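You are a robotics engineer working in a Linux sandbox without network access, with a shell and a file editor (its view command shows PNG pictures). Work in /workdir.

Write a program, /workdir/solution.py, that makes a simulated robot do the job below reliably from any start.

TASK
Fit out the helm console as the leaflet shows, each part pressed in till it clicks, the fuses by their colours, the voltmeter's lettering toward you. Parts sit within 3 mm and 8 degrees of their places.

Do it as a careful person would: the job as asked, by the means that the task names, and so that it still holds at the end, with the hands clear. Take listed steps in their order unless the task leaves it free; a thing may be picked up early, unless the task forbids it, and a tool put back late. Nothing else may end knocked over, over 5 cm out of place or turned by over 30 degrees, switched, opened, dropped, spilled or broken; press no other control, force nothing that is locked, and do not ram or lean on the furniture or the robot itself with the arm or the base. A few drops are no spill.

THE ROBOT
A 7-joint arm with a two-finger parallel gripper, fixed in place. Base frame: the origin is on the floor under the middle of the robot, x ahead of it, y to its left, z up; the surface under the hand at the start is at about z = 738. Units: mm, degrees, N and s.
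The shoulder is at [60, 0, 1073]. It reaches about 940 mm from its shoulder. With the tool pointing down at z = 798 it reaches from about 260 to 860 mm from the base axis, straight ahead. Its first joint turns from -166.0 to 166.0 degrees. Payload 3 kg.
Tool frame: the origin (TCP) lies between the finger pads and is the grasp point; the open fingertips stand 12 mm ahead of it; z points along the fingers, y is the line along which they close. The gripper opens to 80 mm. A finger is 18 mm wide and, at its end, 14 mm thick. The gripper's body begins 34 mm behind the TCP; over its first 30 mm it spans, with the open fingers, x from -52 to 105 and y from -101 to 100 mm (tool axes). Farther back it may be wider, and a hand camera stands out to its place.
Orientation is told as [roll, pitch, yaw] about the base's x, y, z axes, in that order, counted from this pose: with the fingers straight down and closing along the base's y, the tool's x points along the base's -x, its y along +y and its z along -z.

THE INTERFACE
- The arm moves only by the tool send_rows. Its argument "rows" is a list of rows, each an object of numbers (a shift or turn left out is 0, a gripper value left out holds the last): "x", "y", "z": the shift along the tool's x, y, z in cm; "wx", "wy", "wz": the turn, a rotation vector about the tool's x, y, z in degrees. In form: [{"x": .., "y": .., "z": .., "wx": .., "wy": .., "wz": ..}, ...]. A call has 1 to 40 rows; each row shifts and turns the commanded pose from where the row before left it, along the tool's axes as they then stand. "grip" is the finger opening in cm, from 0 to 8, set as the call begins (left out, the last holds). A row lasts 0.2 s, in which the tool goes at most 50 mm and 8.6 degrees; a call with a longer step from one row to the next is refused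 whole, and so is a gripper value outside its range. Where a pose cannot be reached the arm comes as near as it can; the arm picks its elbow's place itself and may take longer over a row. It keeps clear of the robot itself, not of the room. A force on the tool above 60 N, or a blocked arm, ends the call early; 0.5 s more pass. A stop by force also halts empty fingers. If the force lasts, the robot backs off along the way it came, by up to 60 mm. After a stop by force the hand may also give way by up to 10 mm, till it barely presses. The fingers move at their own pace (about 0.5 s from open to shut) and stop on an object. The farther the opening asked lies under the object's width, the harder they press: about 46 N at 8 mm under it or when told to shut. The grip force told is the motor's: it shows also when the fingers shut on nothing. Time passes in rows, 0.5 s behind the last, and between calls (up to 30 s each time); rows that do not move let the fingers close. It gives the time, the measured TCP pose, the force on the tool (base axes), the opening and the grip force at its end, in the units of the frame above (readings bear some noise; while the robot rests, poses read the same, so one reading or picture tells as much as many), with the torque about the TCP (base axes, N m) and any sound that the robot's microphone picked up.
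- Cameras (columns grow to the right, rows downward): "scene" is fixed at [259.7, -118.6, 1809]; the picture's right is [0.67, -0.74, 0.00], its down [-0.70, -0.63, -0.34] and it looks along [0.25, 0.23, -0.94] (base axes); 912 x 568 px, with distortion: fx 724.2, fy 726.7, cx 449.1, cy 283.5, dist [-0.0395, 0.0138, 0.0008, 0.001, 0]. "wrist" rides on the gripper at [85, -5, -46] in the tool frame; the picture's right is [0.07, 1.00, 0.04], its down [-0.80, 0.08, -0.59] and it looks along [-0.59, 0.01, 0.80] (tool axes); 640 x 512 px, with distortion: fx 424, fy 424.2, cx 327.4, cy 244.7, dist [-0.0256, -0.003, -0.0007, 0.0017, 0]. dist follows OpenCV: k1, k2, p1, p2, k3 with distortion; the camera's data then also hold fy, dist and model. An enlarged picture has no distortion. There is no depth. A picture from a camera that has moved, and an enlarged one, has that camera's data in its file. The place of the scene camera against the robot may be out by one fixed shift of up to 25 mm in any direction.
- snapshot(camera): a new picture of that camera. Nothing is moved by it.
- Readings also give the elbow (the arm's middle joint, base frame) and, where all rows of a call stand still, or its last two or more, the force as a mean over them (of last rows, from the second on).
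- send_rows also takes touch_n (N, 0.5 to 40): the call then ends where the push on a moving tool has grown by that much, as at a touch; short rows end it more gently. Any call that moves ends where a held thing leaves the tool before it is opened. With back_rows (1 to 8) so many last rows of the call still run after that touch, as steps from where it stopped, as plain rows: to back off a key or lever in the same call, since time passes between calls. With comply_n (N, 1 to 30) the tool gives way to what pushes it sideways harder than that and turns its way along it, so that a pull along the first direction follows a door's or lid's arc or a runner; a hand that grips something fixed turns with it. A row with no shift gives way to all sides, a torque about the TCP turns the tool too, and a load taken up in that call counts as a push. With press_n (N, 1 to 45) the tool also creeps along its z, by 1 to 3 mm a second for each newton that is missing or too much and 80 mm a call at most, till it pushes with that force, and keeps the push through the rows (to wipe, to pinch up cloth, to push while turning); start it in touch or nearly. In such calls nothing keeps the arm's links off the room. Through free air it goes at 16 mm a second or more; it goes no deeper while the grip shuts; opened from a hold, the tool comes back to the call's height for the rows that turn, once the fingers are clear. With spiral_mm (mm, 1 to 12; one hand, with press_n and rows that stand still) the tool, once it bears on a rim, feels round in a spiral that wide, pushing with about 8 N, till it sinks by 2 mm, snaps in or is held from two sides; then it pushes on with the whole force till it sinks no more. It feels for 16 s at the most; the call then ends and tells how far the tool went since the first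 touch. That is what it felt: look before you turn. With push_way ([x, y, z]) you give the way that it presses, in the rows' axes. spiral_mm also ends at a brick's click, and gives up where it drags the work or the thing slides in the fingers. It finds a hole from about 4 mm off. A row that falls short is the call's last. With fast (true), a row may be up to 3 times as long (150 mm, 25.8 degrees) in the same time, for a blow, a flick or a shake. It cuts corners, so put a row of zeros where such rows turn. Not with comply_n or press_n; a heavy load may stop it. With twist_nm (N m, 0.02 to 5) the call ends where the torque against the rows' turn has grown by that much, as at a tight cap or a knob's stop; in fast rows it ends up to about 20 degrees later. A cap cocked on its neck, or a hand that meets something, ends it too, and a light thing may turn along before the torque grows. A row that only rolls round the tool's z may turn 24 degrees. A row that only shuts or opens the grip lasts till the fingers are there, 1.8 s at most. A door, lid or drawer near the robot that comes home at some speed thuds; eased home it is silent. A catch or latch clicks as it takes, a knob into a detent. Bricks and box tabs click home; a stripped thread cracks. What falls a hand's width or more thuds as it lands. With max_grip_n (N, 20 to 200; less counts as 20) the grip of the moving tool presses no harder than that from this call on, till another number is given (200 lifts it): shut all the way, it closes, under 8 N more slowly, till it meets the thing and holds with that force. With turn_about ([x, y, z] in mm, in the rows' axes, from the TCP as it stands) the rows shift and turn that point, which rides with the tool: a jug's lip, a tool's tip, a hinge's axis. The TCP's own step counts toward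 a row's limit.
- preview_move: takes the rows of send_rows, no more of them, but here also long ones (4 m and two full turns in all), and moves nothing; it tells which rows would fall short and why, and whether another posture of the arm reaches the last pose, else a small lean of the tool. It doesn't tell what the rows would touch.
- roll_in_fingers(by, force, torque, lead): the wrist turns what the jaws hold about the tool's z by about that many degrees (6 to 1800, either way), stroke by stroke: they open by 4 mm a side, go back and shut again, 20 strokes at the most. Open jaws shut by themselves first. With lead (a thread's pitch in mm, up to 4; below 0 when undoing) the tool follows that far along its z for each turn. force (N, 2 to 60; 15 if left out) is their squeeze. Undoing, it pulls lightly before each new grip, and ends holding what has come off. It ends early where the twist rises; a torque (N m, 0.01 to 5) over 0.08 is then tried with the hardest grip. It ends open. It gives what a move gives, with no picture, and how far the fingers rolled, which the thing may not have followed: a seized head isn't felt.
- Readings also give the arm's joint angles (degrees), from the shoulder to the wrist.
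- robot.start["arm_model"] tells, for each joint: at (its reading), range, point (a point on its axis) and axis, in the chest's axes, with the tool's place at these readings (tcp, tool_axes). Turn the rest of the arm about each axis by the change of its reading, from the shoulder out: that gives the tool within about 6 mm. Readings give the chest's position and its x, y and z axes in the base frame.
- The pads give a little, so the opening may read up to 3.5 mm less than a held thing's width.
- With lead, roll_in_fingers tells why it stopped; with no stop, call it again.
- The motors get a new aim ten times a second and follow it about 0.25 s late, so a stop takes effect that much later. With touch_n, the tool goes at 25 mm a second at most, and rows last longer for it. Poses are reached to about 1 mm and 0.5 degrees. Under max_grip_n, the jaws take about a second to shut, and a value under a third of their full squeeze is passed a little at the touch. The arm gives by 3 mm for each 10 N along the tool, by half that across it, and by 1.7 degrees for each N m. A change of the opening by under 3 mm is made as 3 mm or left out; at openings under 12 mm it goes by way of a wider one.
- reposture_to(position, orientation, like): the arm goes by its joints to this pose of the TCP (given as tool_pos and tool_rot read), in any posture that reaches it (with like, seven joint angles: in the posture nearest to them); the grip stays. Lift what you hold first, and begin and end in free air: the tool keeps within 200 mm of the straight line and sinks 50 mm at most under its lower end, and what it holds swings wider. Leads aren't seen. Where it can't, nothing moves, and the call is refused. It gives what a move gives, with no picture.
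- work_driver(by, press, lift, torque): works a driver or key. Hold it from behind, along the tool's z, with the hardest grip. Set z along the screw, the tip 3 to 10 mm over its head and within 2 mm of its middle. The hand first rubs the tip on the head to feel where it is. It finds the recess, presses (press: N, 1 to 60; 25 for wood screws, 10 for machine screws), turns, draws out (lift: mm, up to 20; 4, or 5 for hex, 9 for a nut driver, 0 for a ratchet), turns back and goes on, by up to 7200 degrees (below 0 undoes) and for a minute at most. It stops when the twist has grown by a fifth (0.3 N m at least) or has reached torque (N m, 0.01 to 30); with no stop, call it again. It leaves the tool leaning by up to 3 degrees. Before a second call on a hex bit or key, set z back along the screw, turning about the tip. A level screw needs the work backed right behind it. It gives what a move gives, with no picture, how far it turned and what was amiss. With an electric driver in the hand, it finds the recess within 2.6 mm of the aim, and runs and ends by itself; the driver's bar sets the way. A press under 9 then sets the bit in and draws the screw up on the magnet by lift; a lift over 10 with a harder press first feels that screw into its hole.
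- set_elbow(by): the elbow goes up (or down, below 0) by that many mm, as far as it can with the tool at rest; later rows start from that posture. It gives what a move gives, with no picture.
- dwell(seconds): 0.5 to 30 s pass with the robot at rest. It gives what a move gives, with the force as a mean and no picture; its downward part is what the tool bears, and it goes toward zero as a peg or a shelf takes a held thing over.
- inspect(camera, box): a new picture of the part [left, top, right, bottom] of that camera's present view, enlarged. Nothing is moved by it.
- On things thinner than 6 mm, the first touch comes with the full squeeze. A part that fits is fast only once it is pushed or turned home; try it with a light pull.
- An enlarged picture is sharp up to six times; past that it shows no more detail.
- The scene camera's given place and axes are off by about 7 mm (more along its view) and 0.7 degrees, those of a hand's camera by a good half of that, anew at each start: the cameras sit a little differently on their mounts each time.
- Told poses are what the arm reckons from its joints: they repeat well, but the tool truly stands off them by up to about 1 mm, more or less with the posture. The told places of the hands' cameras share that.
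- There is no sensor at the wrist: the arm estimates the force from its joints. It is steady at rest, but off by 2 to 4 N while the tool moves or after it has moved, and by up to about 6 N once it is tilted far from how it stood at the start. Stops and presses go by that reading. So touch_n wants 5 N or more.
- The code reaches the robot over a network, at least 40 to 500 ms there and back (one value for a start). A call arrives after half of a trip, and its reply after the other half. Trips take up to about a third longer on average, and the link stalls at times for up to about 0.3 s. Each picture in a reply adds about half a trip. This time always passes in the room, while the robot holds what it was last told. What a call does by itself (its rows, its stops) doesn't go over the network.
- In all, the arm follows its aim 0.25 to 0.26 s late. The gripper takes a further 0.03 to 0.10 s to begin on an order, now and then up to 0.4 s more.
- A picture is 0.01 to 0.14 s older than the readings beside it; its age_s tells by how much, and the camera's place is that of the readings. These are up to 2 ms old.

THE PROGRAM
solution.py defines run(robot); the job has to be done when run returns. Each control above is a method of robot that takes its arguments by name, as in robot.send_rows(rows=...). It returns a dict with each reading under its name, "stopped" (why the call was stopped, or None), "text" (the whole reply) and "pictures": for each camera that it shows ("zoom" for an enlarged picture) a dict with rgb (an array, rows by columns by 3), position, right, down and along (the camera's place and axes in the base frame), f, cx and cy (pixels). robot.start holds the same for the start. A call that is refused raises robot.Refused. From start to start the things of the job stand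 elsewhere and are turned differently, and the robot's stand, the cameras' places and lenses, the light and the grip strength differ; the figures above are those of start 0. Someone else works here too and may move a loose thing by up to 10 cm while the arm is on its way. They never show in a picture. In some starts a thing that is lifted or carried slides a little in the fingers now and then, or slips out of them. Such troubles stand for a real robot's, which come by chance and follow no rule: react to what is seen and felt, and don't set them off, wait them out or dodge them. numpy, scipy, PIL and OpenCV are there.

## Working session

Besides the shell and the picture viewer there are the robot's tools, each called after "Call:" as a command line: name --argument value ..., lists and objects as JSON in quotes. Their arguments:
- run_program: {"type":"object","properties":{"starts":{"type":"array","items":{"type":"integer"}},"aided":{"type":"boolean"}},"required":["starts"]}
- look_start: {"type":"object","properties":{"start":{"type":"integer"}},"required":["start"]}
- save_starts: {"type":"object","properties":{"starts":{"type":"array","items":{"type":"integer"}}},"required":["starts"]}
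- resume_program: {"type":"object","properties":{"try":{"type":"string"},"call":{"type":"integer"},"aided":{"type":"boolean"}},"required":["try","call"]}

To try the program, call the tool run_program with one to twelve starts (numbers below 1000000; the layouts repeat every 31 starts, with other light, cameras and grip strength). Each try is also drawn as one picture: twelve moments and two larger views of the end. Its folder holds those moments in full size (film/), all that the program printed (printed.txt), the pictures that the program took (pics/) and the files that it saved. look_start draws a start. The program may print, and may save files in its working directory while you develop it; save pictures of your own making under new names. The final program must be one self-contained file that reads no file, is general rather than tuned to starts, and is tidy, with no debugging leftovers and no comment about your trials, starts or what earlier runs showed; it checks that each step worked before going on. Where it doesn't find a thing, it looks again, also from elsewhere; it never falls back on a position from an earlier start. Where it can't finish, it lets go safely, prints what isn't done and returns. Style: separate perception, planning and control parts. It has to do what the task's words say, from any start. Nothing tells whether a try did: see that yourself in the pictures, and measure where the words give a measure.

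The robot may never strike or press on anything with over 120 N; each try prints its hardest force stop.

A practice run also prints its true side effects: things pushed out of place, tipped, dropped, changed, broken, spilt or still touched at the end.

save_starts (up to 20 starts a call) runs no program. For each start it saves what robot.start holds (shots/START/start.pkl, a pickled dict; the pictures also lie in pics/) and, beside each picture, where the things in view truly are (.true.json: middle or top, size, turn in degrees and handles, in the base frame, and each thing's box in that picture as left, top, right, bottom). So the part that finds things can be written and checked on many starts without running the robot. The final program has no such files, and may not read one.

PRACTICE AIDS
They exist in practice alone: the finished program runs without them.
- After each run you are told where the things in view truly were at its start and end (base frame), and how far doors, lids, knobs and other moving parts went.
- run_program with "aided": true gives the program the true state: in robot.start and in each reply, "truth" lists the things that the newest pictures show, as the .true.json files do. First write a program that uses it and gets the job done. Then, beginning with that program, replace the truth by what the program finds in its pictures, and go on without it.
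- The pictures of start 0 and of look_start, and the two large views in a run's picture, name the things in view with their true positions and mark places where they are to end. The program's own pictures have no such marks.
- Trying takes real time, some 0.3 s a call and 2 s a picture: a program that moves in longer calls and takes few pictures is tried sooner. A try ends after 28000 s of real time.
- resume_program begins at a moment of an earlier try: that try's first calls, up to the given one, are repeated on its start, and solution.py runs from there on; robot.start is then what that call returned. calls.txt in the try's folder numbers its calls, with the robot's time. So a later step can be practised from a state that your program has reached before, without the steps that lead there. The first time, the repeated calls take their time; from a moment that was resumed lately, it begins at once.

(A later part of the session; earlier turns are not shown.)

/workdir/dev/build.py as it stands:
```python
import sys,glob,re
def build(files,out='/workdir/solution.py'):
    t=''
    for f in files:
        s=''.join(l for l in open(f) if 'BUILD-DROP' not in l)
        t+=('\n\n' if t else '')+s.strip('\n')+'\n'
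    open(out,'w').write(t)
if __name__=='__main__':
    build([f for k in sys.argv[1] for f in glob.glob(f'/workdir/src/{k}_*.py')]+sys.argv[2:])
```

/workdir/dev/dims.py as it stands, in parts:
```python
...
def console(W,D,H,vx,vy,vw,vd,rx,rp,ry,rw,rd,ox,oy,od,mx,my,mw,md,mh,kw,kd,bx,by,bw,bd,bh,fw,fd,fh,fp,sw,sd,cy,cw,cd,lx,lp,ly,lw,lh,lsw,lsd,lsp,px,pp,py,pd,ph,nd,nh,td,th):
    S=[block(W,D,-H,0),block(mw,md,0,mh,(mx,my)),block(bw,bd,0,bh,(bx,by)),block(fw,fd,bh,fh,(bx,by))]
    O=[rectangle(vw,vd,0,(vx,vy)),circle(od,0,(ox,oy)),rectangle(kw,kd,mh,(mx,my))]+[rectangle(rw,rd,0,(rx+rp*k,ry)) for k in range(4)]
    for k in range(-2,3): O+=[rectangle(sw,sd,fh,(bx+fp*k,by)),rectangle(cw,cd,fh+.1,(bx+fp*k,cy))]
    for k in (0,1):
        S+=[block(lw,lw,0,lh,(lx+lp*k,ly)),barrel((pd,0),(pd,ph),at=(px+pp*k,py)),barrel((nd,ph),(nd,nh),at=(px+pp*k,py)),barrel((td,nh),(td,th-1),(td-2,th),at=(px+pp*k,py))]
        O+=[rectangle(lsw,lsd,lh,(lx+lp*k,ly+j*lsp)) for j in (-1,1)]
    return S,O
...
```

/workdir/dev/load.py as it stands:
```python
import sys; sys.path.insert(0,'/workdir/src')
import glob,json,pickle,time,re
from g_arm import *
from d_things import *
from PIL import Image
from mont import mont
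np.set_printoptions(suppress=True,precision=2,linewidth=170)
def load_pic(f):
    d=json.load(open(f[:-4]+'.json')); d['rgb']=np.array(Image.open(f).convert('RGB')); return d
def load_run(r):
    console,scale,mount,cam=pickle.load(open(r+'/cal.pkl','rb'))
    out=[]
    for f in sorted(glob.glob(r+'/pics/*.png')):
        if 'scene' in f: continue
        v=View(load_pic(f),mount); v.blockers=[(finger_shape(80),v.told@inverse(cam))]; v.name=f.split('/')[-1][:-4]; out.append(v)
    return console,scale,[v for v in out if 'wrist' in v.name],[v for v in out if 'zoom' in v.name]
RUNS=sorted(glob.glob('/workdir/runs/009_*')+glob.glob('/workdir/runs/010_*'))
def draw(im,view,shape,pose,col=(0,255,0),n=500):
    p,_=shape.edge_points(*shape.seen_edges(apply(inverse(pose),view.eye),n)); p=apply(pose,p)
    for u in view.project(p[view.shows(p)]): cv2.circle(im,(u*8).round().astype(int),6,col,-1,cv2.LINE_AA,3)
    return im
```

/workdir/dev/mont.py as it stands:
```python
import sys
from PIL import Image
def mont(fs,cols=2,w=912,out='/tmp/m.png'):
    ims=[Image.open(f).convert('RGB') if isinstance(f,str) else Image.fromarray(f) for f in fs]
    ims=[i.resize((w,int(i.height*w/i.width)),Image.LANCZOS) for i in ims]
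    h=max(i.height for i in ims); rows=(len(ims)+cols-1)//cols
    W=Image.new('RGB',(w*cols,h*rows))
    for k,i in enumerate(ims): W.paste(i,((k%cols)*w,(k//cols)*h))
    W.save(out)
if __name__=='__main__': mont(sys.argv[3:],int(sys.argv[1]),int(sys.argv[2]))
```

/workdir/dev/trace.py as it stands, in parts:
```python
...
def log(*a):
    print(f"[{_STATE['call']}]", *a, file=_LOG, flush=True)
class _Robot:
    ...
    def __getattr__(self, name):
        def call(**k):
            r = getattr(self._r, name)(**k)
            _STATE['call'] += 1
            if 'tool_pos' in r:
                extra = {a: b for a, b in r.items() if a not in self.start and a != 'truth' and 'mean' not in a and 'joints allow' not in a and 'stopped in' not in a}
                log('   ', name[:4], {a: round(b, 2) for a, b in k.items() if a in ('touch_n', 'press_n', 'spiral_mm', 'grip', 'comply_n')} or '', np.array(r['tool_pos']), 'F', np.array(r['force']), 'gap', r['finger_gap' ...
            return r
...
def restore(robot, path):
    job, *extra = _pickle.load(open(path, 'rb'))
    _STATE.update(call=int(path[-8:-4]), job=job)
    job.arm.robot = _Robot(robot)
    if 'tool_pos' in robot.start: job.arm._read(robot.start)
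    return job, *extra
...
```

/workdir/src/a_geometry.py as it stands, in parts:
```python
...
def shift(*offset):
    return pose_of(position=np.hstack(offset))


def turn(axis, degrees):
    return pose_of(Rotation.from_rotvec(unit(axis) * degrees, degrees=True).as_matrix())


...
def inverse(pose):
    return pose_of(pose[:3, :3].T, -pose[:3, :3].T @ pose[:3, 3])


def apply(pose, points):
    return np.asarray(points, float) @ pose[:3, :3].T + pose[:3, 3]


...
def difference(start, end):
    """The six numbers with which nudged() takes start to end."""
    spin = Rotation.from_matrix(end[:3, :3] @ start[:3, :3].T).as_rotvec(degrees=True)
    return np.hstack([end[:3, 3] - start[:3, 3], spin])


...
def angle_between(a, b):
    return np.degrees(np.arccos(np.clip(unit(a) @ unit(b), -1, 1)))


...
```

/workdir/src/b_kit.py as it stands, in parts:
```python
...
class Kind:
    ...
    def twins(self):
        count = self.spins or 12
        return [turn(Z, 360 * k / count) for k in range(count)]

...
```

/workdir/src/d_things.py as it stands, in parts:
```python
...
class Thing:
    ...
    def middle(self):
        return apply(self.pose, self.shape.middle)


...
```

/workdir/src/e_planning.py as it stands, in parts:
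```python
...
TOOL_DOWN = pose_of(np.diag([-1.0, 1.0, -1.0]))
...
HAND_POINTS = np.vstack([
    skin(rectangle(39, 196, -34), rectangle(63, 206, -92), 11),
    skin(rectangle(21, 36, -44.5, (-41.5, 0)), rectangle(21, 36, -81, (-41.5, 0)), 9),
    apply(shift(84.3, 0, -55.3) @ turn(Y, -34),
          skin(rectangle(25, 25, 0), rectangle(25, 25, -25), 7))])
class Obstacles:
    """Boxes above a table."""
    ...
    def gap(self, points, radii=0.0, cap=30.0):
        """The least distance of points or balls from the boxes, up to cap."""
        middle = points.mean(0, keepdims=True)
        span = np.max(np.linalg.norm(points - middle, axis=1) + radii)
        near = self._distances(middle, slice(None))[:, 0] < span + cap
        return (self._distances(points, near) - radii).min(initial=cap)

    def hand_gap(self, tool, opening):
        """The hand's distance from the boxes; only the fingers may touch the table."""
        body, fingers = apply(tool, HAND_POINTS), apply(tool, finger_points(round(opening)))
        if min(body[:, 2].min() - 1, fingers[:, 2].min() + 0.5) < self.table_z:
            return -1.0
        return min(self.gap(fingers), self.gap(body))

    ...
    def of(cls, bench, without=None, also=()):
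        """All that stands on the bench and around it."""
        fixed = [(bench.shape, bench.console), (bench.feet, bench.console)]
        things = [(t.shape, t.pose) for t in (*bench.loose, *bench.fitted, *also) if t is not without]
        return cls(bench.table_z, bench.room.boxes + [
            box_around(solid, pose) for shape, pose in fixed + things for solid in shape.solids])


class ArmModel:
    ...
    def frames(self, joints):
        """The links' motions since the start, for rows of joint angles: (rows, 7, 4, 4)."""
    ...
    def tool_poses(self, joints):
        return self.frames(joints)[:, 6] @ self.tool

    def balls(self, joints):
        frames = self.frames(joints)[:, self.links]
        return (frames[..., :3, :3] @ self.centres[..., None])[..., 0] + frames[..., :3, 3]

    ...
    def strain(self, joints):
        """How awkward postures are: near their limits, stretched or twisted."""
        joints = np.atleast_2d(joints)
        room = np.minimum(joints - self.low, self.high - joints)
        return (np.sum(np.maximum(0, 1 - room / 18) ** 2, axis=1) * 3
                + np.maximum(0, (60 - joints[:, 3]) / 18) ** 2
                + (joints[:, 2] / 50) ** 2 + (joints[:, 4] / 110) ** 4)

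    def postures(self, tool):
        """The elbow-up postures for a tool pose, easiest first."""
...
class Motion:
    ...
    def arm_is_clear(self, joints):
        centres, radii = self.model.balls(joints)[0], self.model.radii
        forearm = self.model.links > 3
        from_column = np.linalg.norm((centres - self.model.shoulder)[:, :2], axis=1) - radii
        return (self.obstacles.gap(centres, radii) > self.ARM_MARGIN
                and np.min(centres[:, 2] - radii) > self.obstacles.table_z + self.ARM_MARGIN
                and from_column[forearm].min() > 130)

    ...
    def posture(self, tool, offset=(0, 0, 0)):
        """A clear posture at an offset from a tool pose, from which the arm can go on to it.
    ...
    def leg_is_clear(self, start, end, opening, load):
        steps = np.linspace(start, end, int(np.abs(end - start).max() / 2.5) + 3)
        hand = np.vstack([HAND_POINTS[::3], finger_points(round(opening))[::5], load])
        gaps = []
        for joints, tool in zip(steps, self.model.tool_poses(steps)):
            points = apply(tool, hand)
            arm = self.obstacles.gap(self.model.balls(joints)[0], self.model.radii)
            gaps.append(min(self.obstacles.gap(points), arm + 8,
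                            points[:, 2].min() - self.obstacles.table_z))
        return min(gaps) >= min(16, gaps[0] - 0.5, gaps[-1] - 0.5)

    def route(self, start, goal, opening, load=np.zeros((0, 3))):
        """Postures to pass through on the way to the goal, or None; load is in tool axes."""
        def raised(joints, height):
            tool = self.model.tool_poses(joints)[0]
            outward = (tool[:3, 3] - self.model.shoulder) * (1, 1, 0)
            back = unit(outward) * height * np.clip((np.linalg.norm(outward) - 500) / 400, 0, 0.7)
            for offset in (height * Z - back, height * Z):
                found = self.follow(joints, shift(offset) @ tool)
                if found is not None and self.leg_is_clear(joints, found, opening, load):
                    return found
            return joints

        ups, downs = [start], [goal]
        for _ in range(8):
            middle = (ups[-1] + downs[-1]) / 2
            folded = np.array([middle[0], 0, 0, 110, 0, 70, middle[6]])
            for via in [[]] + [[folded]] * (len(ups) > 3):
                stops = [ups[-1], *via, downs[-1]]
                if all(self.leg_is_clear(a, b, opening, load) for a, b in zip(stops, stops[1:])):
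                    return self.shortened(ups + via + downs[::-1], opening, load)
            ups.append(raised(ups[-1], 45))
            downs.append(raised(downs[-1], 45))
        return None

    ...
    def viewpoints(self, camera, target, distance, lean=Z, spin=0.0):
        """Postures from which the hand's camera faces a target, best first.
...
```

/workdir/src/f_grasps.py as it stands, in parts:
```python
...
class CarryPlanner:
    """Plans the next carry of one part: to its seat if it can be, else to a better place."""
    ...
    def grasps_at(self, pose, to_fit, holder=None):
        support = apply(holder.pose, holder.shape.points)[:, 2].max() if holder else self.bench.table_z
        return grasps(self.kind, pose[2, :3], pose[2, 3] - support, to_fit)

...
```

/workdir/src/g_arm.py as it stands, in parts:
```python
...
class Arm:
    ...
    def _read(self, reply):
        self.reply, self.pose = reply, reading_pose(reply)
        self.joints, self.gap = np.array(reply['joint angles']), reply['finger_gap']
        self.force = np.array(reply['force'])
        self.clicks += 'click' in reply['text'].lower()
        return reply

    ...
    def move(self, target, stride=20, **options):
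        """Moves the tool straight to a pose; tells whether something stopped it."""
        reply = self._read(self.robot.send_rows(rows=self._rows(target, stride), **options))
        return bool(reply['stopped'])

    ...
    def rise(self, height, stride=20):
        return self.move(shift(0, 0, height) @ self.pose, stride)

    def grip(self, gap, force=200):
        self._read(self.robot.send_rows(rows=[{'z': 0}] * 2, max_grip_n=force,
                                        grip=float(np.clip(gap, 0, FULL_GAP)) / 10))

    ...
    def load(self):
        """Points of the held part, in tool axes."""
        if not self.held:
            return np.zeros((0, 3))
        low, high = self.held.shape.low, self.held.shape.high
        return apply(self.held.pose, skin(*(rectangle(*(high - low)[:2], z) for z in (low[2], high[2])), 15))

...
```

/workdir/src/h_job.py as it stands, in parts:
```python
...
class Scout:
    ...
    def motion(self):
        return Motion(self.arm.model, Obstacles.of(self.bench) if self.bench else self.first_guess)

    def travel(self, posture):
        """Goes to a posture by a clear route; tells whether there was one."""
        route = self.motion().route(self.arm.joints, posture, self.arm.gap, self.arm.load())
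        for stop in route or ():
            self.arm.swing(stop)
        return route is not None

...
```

View /tmp/m.png

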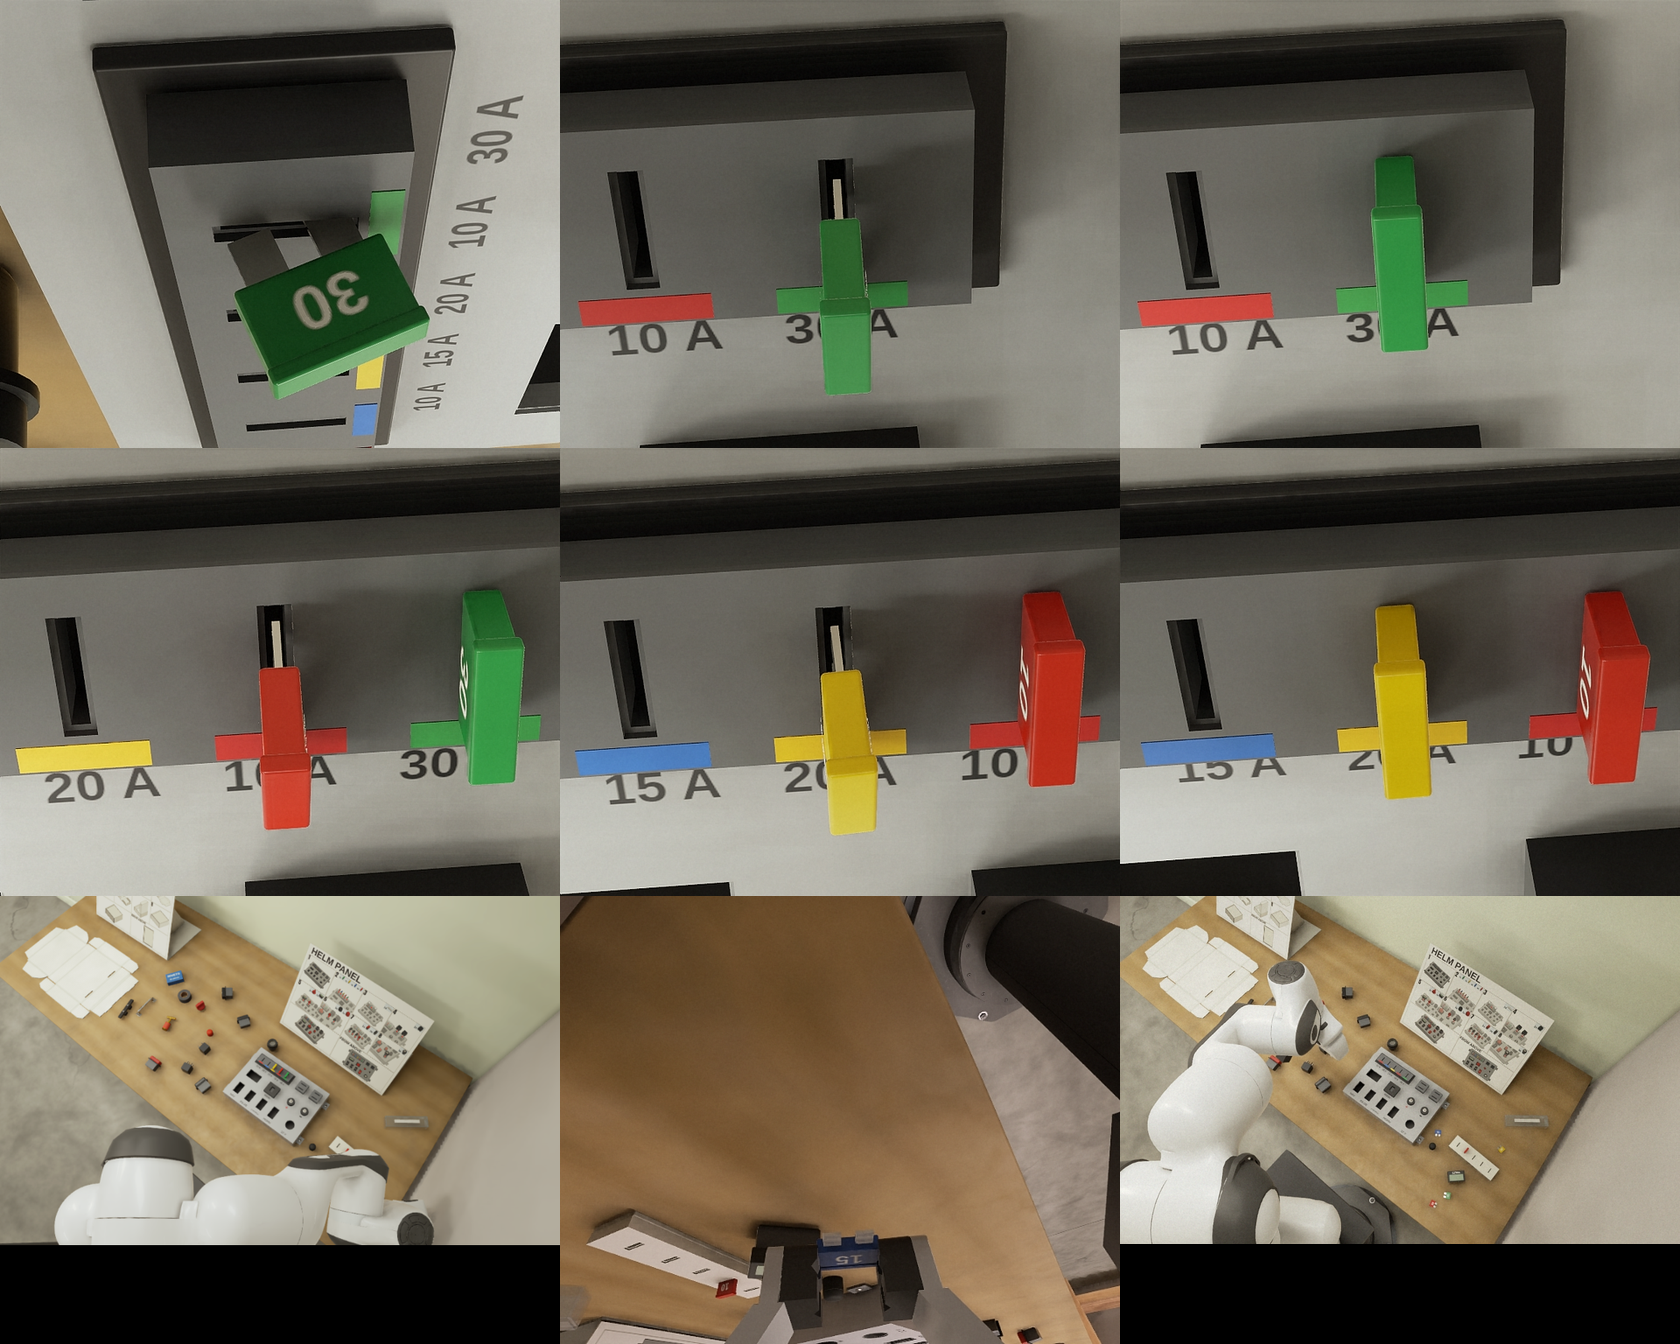

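View /workdir/runs/014_start3/film.png

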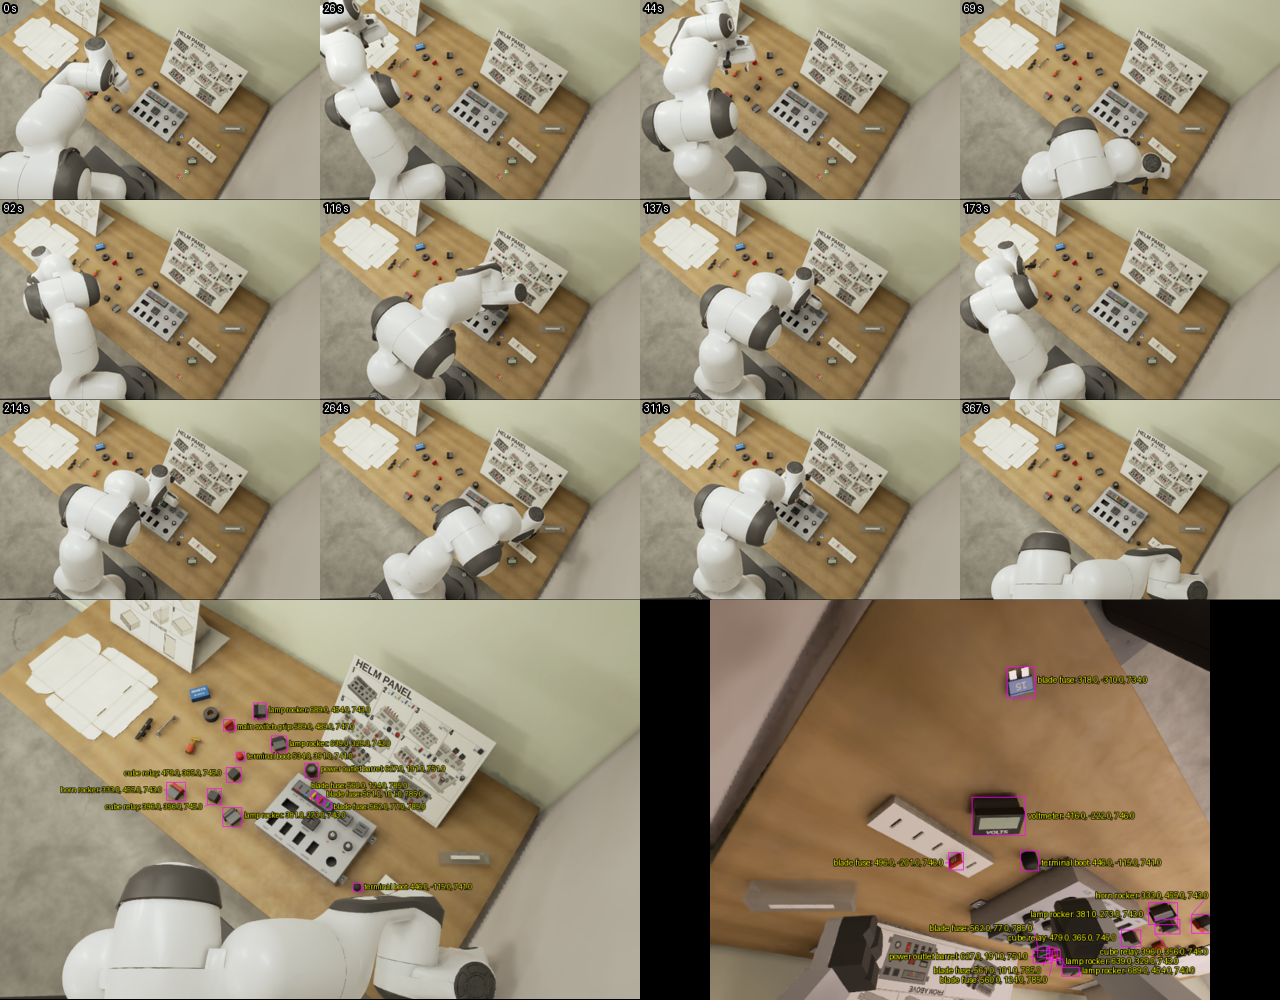

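```bash
cd /workdir/dev && cat > ck.py <<'EOF'
from load import *
import h_job, types
from h_job import *
sys.modules['sol']=h_job
def ck(run,call):
    return pickle.load(open(glob.glob(f'/workdir/runs/{run}*/ck{call:04d}.pkl')[0],'rb'))
lean=lambda T: round(angle_between(T[:3,2],-Z))
EOF
ls ../runs/014_start3/*.pkl; cat > t22.py <<'EOF'
from ck import *
job,=ck('014',312); b=job.bench; a=job.arm; m=a.model
print(b.room.low,b.room.high,a.joints, apply(inverse(b.console),m.shoulder))
mo=job.scout.motion()
th=[t for t in b.loose if t.colour=='blue' and t.kind][0]
target=np.array([*th.middle[:2],b.table_z])
g=next(mo.viewpoints(a.camera,target,400,Z))
r=mo.route(a.joints,g,60); print(r)
for q in np.linspace(r[0],r[1],15):
    B=apply(inverse(b.console),m.balls(q)[0]); T=m.tool_poses(q)[0]
    print(T[:3,3],(B[:,0]+m.radii).max().round(),(B[:,0]+m.radii).argmax(),apply(inverse(b.console)@T,HAND_POINTS)[:,0].max().round())
seat=b.steps[0][3]; p=CarryPlanner(m,b,th,seat)
for g in p.grasps_at(th.pose,True):
    print('pick lean',lean(th.pose@g.tool),round(g.cost,2),g.tool[:3,3],end=' | ')
    for tw in seat.kind.twins():
        T=b.console@shift(seat.place)@tw@g.tool
        P=m.postures(T)
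        print(lean(T),'gap',round(p.obstacles.hand_gap(T,24),1),P[:1].round(),m.strain(P[:1]),[p.motion.arm_is_clear(q) for q in P[:1]],end=' | ')
    print()
EOF
python3 t22.py
```

```text
../runs/014_start3/ck0060.pkl
../runs/014_start3/ck0082.pkl
../runs/014_start3/ck0100.pkl
../runs/014_start3/ck0129.pkl
../runs/014_start3/ck0151.pkl
../runs/014_start3/ck0166.pkl
../runs/014_start3/ck0200.pkl
../runs/014_start3/ck0222.pkl
../runs/014_start3/ck0241.pkl
../runs/014_start3/ck0252.pkl
../runs/014_start3/ck0285.pkl
../runs/014_start3/ck0293.pkl
../runs/014_start3/ck0312.pkl
[-662 -258] [476 436] [ -48.    11.3   -2.1  151.6   25.4   22.2 -134.5] [  55.32 -444.64  302.02]
[array([ -49.14,    2.97,   -2.36,  152.82,   18.83,   28.87, -128.84]), array([-45.64,   0.  ,   0.  , 110.  ,   0.  ,  70.  , -56.97]), array([-41.  ,  -2.21,   0.04, 122.74,  -6.45,  89.4 ,  10.34])]
[ 316.56 -311.38  854.75] 463.0 14 483.0
[ 332.51 -321.64  869.55] 473.0 14 491.0
[ 347.58 -331.27  885.29] 483.0 14 499.0
[ 361.73 -340.3   901.93] 492.0 14 509.0
[ 374.95 -348.72  919.4 ] 499.0 14 521.0
[ 387.19 -356.53  937.64] 506.0 14 531.0
[ 398.45 -363.75  956.59] 512.0 14 541.0
[ 408.69 -370.37  976.22] 517.0 14 549.0
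[ 417.92 -376.39  996.46] 521.0 14 557.0
[ 426.1  -381.81 1017.26] 523.0 14 563.0
[ 433.24 -386.64 1038.57] 525.0 14 568.0
[ 439.33 -390.87 1060.36] 526.0 14 572.0
[ 444.35 -394.49 1082.56] 525.0 14 574.0
[ 448.3  -397.49 1105.13] 529.0 16 576.0
[ 451.17 -399.86 1128.01] 533.0 16 576.0
pick lean 0 0.0 [-9.81  0.    7.8 ] | 87 gap -1.0 [[  19.   62.   24.   89.  -72.  118. -200.]] [1.12] [np.False_] | 87 gap -1.0 [[ -13.   48.    6.  115.   77.   87. -162.]] [0.25] [np.False_] | 
pick lean 0 0.0 [-9.81  0.    7.8 ] | 87 gap -4.6 [[ 41.  58.  -3.  91. -55. 104. -26.]] [0.06] [np.False_] | 87 gap -17.2 [[-10.  48.   2. 114.  79.  89.  18.]] [0.26] [np.False_] | 
pick lean 10 0.38 [-11.21   0.     8.7 ] | 97 gap -1.0 [[  21.   69.   24.   83.  -76.  128. -201.]] [1.43] [np.False_] | 97 gap -1.0 [[ -15.   54.    6.  110.   78.   96. -163.]] [0.26] [np.False_] | 
pick lean 10 0.38 [-11.21   0.     8.7 ] | 97 gap -1.0 [[ 42.  65.  -3.  85. -58. 113. -27.]] [0.08] [np.False_] | 97 gap -1.0 [[-11.  54.   2. 110.  80.  99.  16.]] [0.28] [np.False_] | 
pick lean 10 0.78 [-11.17   0.     9.67] | 77 gap -1.0 [[  17.   56.   24.   95.  -68.  108. -199.]] [1.04] [np.True_] | 77 gap -1.0 [[ -11.   42.    6.  118.   76.   78. -160.]] [0.24] [np.False_] | 
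pick lean 10 0.78 [-11.17   0.     9.67] | 77 gap -1.6 [[ 39.  52.  -3.  97. -52.  94. -26.]] [0.05] [np.True_] | 77 gap -19.3 [[ -8.  42.   2. 118.  77.  80.  20.]] [0.25] [np.False_] | 
pick lean 20 1.27 [-12.21   0.    10.41] | 107 gap -1.0 [[  23.   75.   23.   78.  -81.  137. -204.]] [2.06] [np.False_] | 107 gap -1.0 [[ -16.   60.    6.  106.   79.  106. -164.]] [0.28] [np.False_] | 
pick lean 20 1.27 [-12.21   0.    10.41] | 107 gap -1.0 [[ 42.  71.  -3.  79. -62. 122. -29.]] [0.11] [np.False_] | 107 gap -1.0 [[-12.  60.   2. 106.  81. 108.  16.]] [0.3] [np.False_] | 
pick lean 52 3.01 [-12.38   0.    13.24] | 35 gap -1.6 [[ 83.  54. -56. 121.  18.  46. 106.]] [1.5] [np.True_] | 35 gap -2.0 [[   3.   27.    5.  129.   62.   38. -138.]] [0.11] [np.True_] | 
```

```bash
cd /workdir && python3 - <<'EOF'
s=open('src/e_planning.py').read()
s=s.replace("""        return min(gaps) >= min(16, gaps[0] - 0.5, gaps[-1] - 0.5)
""","""        return min(gaps) >= min(16, gaps[0] - 0.5, max(gaps[-1] - 0.5, 1))
""")
s=s.replace("""            for via in [[]] + [[folded]] * (len(ups) > 3):""","""            roomy = self.obstacles.hand_gap(self.model.tool_poses(folded)[0], opening) > 20
            for via in [[]] + [[folded]] * int(len(ups) > 3 and roomy and self.arm_is_clear(folded)):""")
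open('src/e_planning.py','w').write(s)
t=open('dev/trace.py').read()
t=t.replace("and 'stopped in' not in a}","and 'stopped in' not in a and 'so far' not in a}")
open('dev/trace.py','w').write(t)
EOF
cat > /tmp/exp.py <<'EOF'
def run(robot):
    job, = restore(robot, '/workdir/runs/014_start3/ck0060.pkl')
    arm, b = job.arm, job.bench
    arm.grip(0)
    data = []
    for at, yaw, lean in (((-40, -30, 0), 90, 0), ((-40, -30, 0), 0, 40), ((-40, -30, 0), 90, -25), ((-20, -160, -40 * b.scale), 90, 0), ((-330, 120, -40 * b.scale), 120, 0), ((-40, -30, 0), 90, 40)):
        tool = b.console @ shift(at) @ shift(0, 0, 15) @ turn(Z, yaw) @ turn(Y, lean) @ TOOL_DOWN
        found = job.scout.motion().posture(tool, 60 * Z)
        if not found or Obstacles.of(b).gap(apply(tool, HAND_POINTS)) < 8: print('skip', at, lean); continue
        job.scout.travel(found[0])
        arm.move(shift(0, 0, -8) @ tool, 3, touch_n=6)
        rows = [(0, arm.pose, arm.joints, arm.force, arm.reply['torque'])]
        R = arm.pose[:3, :3]
        for k in range(1, 7):
            s = R.T @ (0, 0, -0.25)
            arm._read(arm.robot.send_rows(rows=[dict(x=s[0], y=s[1], z=s[2])]))
            rows.append((2.5 * k, arm.pose, arm.joints, arm.force, arm.reply['torque']))
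        data.append(rows)
        arm.rise(18)
        arm.move(shift(0, 0, -8) @ tool, 2, touch_n=6)
        p0 = arm.pose
        arm._read(arm.robot.send_rows(rows=[dict(z=0)] * 12, press_n=35, push_way=(-R[2]).tolist()))
        log('PRESS', difference(p0, arm.pose), arm.force)
        arm.rise(10)
        log('RISE10', difference(p0, arm.pose), arm.force)
        arm.rise(70)
    _pickle.dump(data, open('data.pkl', 'wb'))
EOF
python3 dev/build.py abcdefgh dev/trace.py /tmp/exp.py
```

```text
(no output)
```

Call:
resume_program --try "014_start3" --call 60

```text
start 3: the program ran to its end; ended at 161 s after 66 calls; force stops 1, the hardest at 60 N; side effects: none; picture: runs/015_start3/film.png
truly, at the start (base frame, mm): lamp rocker middle [689.0, 454.0, 743.0], turned -47.0 degrees; lamp rocker middle [381.0, 273.0, 743.0], turned -98.0 degrees; lamp rocker middle [639.0, 329.0, 743.0], turned -122.0 degrees; horn rocker middle [333.0, 455.0, 743.0], turned -176.0 degrees; voltmeter middle [416.0, -222.0, 746.0], turned 132.0 degrees; power outlet barrel middle [627.0, 191.0, 751.0], turned -150.0 degrees; main switch grip middle [589.0, 489.0, 747.0], turned 82.0 degrees; cube relay middle [479.0, 365.0, 745.0], turned 90.0 degrees; cube relay middle [396.0, 356.0, 745.0], turned 13.0 degrees; terminal boot middle [534.0, 391.0, 741.0], turned 104.0 degrees; terminal boot middle [446.0, -115.0, 741.0], turned 78.0 degrees; blade fuse middle [317.0, -218.0, 734.0], turned -78.0 degrees; blade fuse middle [489.0, -103.0, 734.0], turned -146.0 degrees; blade fuse middle [569.0, -280.0, 734.0], turned 77.0 degrees; blade fuse middle [496.0, -201.0, 746.0], turned 88.0 degrees; blade fuse middle [361.0, -234.0, 734.0], turned 118.0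 degrees
truly, at the end (base frame, mm): lamp rocker middle [689.0, 454.0, 743.0], turned -47.0 degrees; lamp rocker middle [381.0, 273.0, 743.0], turned -98.0 degrees; voltmeter middle [416.0, -222.0, 746.0], turned 132.0 degrees; main switch grip middle [589.0, 489.0, 747.0], turned 82.0 degrees; terminal boot middle [446.0, -115.0, 741.0], turned 78.0 degrees; blade fuse middle [317.0, -218.0, 734.0], turned -78.0 degrees; blade fuse middle [489.0, -103.0, 734.0], turned -146.0 degrees; blade fuse middle [569.0, -280.0, 734.0], turned 77.0 degrees; blade fuse middle [496.0, -201.0, 746.0], turned 88.0 degrees; blade fuse middle [361.0, -234.0, 734.0], turned 118.0 degrees; fuse cover middle [683.0, -293.0, 745.0], turned 128.0 degrees; leaflet middle [811.0, 24.0, 864.0], turned -90.0 degrees; spare fuse block middle [495.0, -230.0, 737.0], turned -92.0 degrees; drain bung middle [470.0, 531.0, 741.0], turned 18.0 degrees
skip (-20, -160, np.float64(-38.90305170413808)) 0
```

```bash
cd /workdir/dev && ./lg 015 | grep "PRESS\|RISE\|limit"; cat > t23.py <<'EOF'
from ck import *
job,=ck('014',60); m=job.arm.model
D=pickle.load(open('../runs/015_start3/data.pkl','rb'))
def jac(q):
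    f=m.frames(q)[0]; T=f[6]@m.tool
    ax=(f[:,:3,:3]@m.axes[...,None])[...,0]; pt=(f[:,:3,:3]@m.points[...,None])[...,0]+f[:,:3,3]
    return np.hstack([np.cross(ax,T[:3,3]-pt),ax]).T
for rows in D:
    d0,p0,q0,f0,t0=rows[0]
    J=jac(q0)
    print('lean',lean(p0),'q',q0)
    for d,p,q,f,t in rows[1::1]:
        dev=difference(p0,p)+(0,0,d,0,0,0); W=np.hstack([f-f0,1000*(np.array(t)-t0)])
        jd=J@(J.T@W/np.array([3,3,3,2.5,2.5,2,2])/1e6); jd[3:]=np.degrees(jd[3:])
        R=p[:3,:3]
        print(d,'dev',dev,'F',W[:3],W[3:]/1000,'joint',jd,'adm',R@np.diag([.15,.15,.3])@R.T@W[:3])
EOF
python3 t23.py
```

```text
[72] PRESS [0.1 -0.1 -0.1 0. 0. 0.] [-11.2 -3. 35.7]
[73] RISE10 [0. -0.1 -0.1 0. 0. -0.1] [-4.5 -1. 11.3]
[85] PRESS [0.5 0.7 -1.1 -0.2 -0.9 0.3] [-10.3 7.1 34.2]
[86] RISE10 [0.5 1. -1.1 0.1 -0.2 -0.1] [-2.2 5.8 4.6]
[98] PRESS [-0.1 0.1 -0.3 -0.4 -0.8 -0.1] [-0.4 1.7 36.]
[99] RISE10 [0.2 0.3 0. -0.1 -0. -0.] [-4.1 3.6 6.9]
[111] PRESS [0. 0. -0.1 0. 0. 0.] [-15.5 -9.3 34.4]
[112] send [611.6 405.9 743.7] F [0.2 -0.5 2.9] gap 0.0 @ 1: the force on the tool passed its limit at 60 N (the readings are from after the stop) 
[112] RISE10 [0.7 0.2 0. -0.1 0.1 -0.1] [0.2 -0.5 2.9]
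[124] PRESS [0.1 0. -0.1 -0. 0.3 -0.] [-11.1 -1.4 33.5]
[125] RISE10 [0. 0. 0. -0. 0.4 0.] [-2.1 0.4 1.7]
lean 0 q [ 12.9  18.1   1.7 149.7  -2.6  12.2  14.9]
2.5 dev [0.  0.  2.4 0.  0.  0. ] F [-1.7 -0.7  5.8] [0.04 0.06 0.01] joint [ 0.27  0.04  0.31  0.01 -0.05 -0.  ] adm [-0.26 -0.11  1.74]
5.0 dev [0.  0.  4.9 0.  0.  0. ] F [-4.6 -1.3 13.9] [0.01 0.05 0.01] joint [ 0.6   0.15  0.72  0.03 -0.1   0.  ] adm [-0.69 -0.2   4.17]
7.5 dev [0.  0.  7.4 0.  0.  0. ] F [-5.9 -1.7 19. ] [0.01 0.12 0.01] joint [ 0.87  0.21  1.01  0.04 -0.15  0.  ] adm [-0.88 -0.26  5.7 ]
10.0 dev [0.  0.  9.9 0.  0.  0. ] F [-8.5 -2.3 27.3] [0.01 0.16 0.  ] joint [ 1.25  0.32  1.46  0.05 -0.22  0.  ] adm [-1.27 -0.35  8.19]
12.5 dev [ 0.   0.  12.4  0.   0.   0. ] F [-10.3  -2.8  32.7] [-0.01  0.19 -0.01] joint [ 1.48  0.37  1.73  0.06 -0.25  0.  ] adm [-1.54 -0.42  9.81]
15.0 dev [ 0.   0.  14.9  0.   0.   0. ] F [-12.7  -3.4  40.7] [-0.01  0.25  0.  ] joint [ 1.85  0.48  2.16  0.08 -0.32  0.  ] adm [-1.9  -0.51 12.21]
lean 40 q [  2.5  20.4   3.1 142.8  73.1  40.9  26.1]
2.5 dev [ 0.1   0.2   2.2   0.01 -0.15 -0.03] F [-1.2  0.8  5.5] [-0.04 -0.05  0.04] joint [ 0.28  0.26  0.36  0.02 -0.05  0.03] adm [-0.17 -0.23  1.25]
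5.0 dev [ 0.4   0.4   4.3   0.01 -0.31  0.14] F [-0.8  2.4 11.5] [-0.05 -0.11  0.05] joint [ 0.84  0.6   0.93  0.05 -0.14  0.06] adm [-0.1  -0.34  2.56]
7.5 dev [ 0.4   0.4   6.7  -0.08 -0.54  0.25] F [-3.3  3.1 20.4] [-0.12 -0.19  0.06] joint [ 1.22  0.92  1.46  0.08 -0.21  0.09] adm [-0.45 -0.84  4.62]
10.0 dev [ 0.4   0.4   9.2  -0.06 -0.77  0.26] F [-5.4  3.3 27.4] [-0.18 -0.26  0.01] joint [ 1.51  1.11  1.86  0.1  -0.26  0.11] adm [-0.76 -1.31  6.27]
12.5 dev [ 0.4   0.5  11.5  -0.06 -0.92  0.23] F [-6.9  3.7 33.3] [-0.21 -0.3   0.01] joint [ 1.79  1.31  2.22  0.12 -0.31  0.13] adm [-0.98 -1.66  7.65]
15.0 dev [ 0.4   0.6  13.6  -0.14 -1.16  0.24] F [-9.5  4.4 42.2] [-0.29 -0.41  0.01] joint [ 2.16  1.63  2.75  0.15 -0.38  0.16] adm [-1.37 -2.17  9.73]
lean 25 q [ 80.5  34.4 -48.  142.6 129.7  11.7 -88.2]
2.5 dev [ 0.   0.   2.5  0.  -0.1 -0. ] F [0.1 0.1 5.7] [-0.01 -0.05 -0.02] joint [ 0.29  0.07  0.25  0.02 -0.03 -0.01] adm [-0.31  0.    1.55]
5.0 dev [ 0.    0.    4.9  -0.08 -0.3  -0.04] F [ 0.4  0.3 14.6] [-0.1  -0.14  0.01] joint [ 0.76  0.2   0.64  0.04 -0.09 -0.03] adm [-0.77  0.02  3.96]
7.5 dev [ 0.    0.    7.4  -0.17 -0.41 -0.09] F [ 0.3  0.1 20.6] [-0.16 -0.19 -0.03] joint [ 1.03  0.18  0.88  0.05 -0.12 -0.05] adm [-1.14 -0.02  5.59]
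10.0 dev [-0.1   0.    9.8  -0.34 -0.61 -0.17] F [ 0.4  0.6 30.1] [-0.22 -0.28 -0.04] joint [ 1.52  0.36  1.29  0.09 -0.18 -0.07] adm [-1.69  0.06  8.16]
12.5 dev [-0.1   0.1  12.2  -0.42 -0.82 -0.11] F [ 0.9  1.2 36.6] [-0.28 -0.33 -0.03] joint [ 1.89  0.56  1.6   0.12 -0.23 -0.07] adm [-1.99  0.14  9.89]
15.0 dev [-0.1   0.1  14.6  -0.51 -1.02 -0.16] F [ 0.8  1.8 46.2] [-0.36 -0.42 -0.01] joint [ 2.36  0.76  2.    0.15 -0.28 -0.08] adm [-2.59  0.24 12.48]
lean 0 q [35.1 51.2  1.4 91.6 -1.9 37.1  5.3]
2.5 dev [0.  0.  2.5 0.  0.  0. ] F [-2.4 -1.7  5.6] [-0.05  0.07 -0.01] joint [ 0.33  0.26  0.74  0.04 -0.05  0.  ] adm [-0.36 -0.26  1.68]
5.0 dev [0. 0. 5. 0. 0. 0.] F [-4.2 -3.2 10.2] [-0.06  0.13  0.01] joint [ 0.64  0.45  1.36  0.07 -0.1  -0.  ] adm [-0.63 -0.48  3.06]
7.5 dev [0.  0.  7.5 0.  0.  0. ] F [-6.4 -4.6 15.8] [-0.12  0.18 -0.01] joint [ 0.99  0.76  2.15  0.11 -0.15  0.  ] adm [-0.96 -0.69  4.74]
10.0 dev [ 0.  0. 10.  0.  0.  0.] F [-8.  -6.1 20.2] [-0.11  0.24 -0.02] joint [ 1.32  0.91  2.76  0.14 -0.2  -0.  ] adm [-1.2  -0.92  6.06]
12.5 dev [ 0.   0.  12.5  0.   0.   0. ] F [-10.3  -7.8  25.8] [-0.16  0.3  -0.03] joint [ 1.67  1.16  3.51  0.18 -0.25 -0.  ] adm [-1.55 -1.17  7.74]
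15.0 dev [ 0.  0. 15.  0.  0.  0.] F [-12.3  -9.2  30.1] [-0.18  0.31  0.  ] joint [ 1.9   1.37  4.07  0.21 -0.29 -0.  ] adm [-1.85 -1.38  9.03]
lean 40 q [ 11.2  31.4   1.2 120.4   6.5  68.    5.7]
2.5 dev [0.  0.  2.5 0.  0.  0. ] F [-2.6 -0.5  8.6] [ 0.01  0.06 -0.01] joint [ 0.17  0.09  0.46  0.01 -0.02  0.01] adm [ 0.08 -0.06  1.85]
5.0 dev [-0.1   0.    5.   -0.06 -0.5   0.06] F [-4.6 -0.6 15. ] [0.02 0.08 0.02] joint [ 0.29  0.22  0.8   0.02 -0.04  0.02] adm [ 0.13 -0.06  3.24]
7.5 dev [-0.1   0.    7.4  -0.07 -0.3   0.06] F [-6.3 -1.1 20.3] [0.01 0.12 0.02] joint [ 0.38  0.24  1.07  0.03 -0.05  0.02] adm [ 0.16 -0.12  4.37]
10.0 dev [ 0.    0.    9.9  -0.07 -0.2   0.06] F [-9.1 -1.8 30.1] [-0.01  0.19 -0.01] joint [ 0.6   0.32  1.6   0.04 -0.08  0.02] adm [ 0.29 -0.2   6.49]
12.5 dev [ 0.    0.   12.4  -0.07 -0.1   0.06] F [-11.1  -2.2  36.4] [0.   0.23 0.02] joint [ 0.71  0.39  1.93  0.04 -0.1   0.03] adm [ 0.33 -0.25  7.83]
15.0 dev [ 0.   0.  14.9  0.   0.   0. ] F [-13.8  -2.9  46.2] [ 0.01  0.28 -0.01] joint [ 0.96  0.47  2.47  0.06 -0.13  0.03] adm [ 0.48 -0.34  9.95]
```

```bash
cd /workdir/dev && cat >> t23.py <<'EOF'
print('-----')
A=[];B=[]
def add(J,R,W,dev,w=1):
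    cols=[J[:3,k]*(J[:,k]@W)/1e6 for k in range(7)]
    A.append(w*np.column_stack([sum(cols[:4]),sum(cols[4:]),R@np.diag([1,1,0])@R.T@W[:3],R@np.diag([0,0,1])@R.T@W[:3]])); B.append(w*dev[:3])
for rows in D:
    d0,p0,q0,f0,t0=rows[0]
    for d,p,q,f,t in rows[1:]:
        add(jac(q0),p[:3,:3],np.hstack([f-f0,1000*(np.array(t)-t0)]),difference(p0,p)+(0,0,d,0,0,0))
x=np.linalg.lstsq(np.vstack(A),np.hstack(B),rcond=None)[0]; print(x,(np.vstack(A)@x-np.hstack(B)).std())
j2,=ck('014',200); 
add(jac(j2.arm.joints),j2.arm.pose[:3,:3],np.array([1.8,-2.9,47.4,0,0,0]),np.array([8.2,.1,24.2]),3); print(A[-1]@x/3)
x=np.linalg.lstsq(np.vstack(A),np.hstack(B),rcond=None)[0]; print(x,(np.vstack(A)@x-np.hstack(B)).std(),A[-1]@x/3)
EOF
python3 t23.py | sed -n '/-----/,$p'; ./lg 015 100 113; grep -n "^11[0-3] " ../runs/015_start3/calls.txt
```

```text
-----
[0.41 1.31 0.18 0.32] 0.3185172011443241
[ 7.38  0.06 22.72]
[0.45 1.7  0.17 0.32] 0.36958498132944706 [ 8.25  0.19 23.81]
[100] send [472.3 110.1 860.6] F [1. 0.8 0.] gap 0.0 
[101] repo [610.9 405.3 807.2] F [-1.4 -0.2 0.2] gap 0.0 
[102] send {'touch_n': 6} [610.9 405.7 743.8] F [-1. -0.2 -0.4] gap 0.0 @ 23: touch 
[103] send [610.9 405.7 743.8] F [-3.4 -1.9 5.2] gap 0.0 
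[104] send [610.9 405.7 743.8] F [-5.2 -3.4 9.8] gap 0.0 
[105] send [610.9 405.7 743.8] F [-7.4 -4.8 15.4] gap 0.0 
[106] send [610.9 405.7 743.8] F [-9. -6.3 19.8] gap 0.0 
[107] send [610.9 405.7 743.8] F [-11.3 -8. 25.4] gap 0.0 
[108] send [610.9 405.7 743.8] F [-13.3 -9.4 29.7] gap 0.0 
[109] send [611. 405.8 746.6] F [-1.4 0.4 -2.1] gap 0.0 
[110] send {'touch_n': 6} [610.9 405.7 743.7] F [-1. 1.4 -0.9] gap 0.0 @ 4: touch 
[111] send {'press_n': 35} [610.9 405.7 743.6] F [-15.5 -9.3 34.4] gap 0.0 
[111] PRESS [0. 0. -0.1 0. 0. 0.] [-15.5 -9.3 34.4]
[112] send [611.6 405.9 743.7] F [0.2 -0.5 2.9] gap 0.0 @ 1: the force on the tool passed its limit at 60 N (the readings are from after the stop) 
[112] RISE10 [0.7 0.2 0. -0.1 0.1 -0.1] [0.2 -0.5 2.9]
[113] send [611.4 405.9 813.4] F [-1.1 0.6 -0.3] gap 0.0 
110:110 136.8 s send_rows
111:111 139.8 s send_rows
112:112 140.7 s send_rows
113:113 142.2 s send_rows
```

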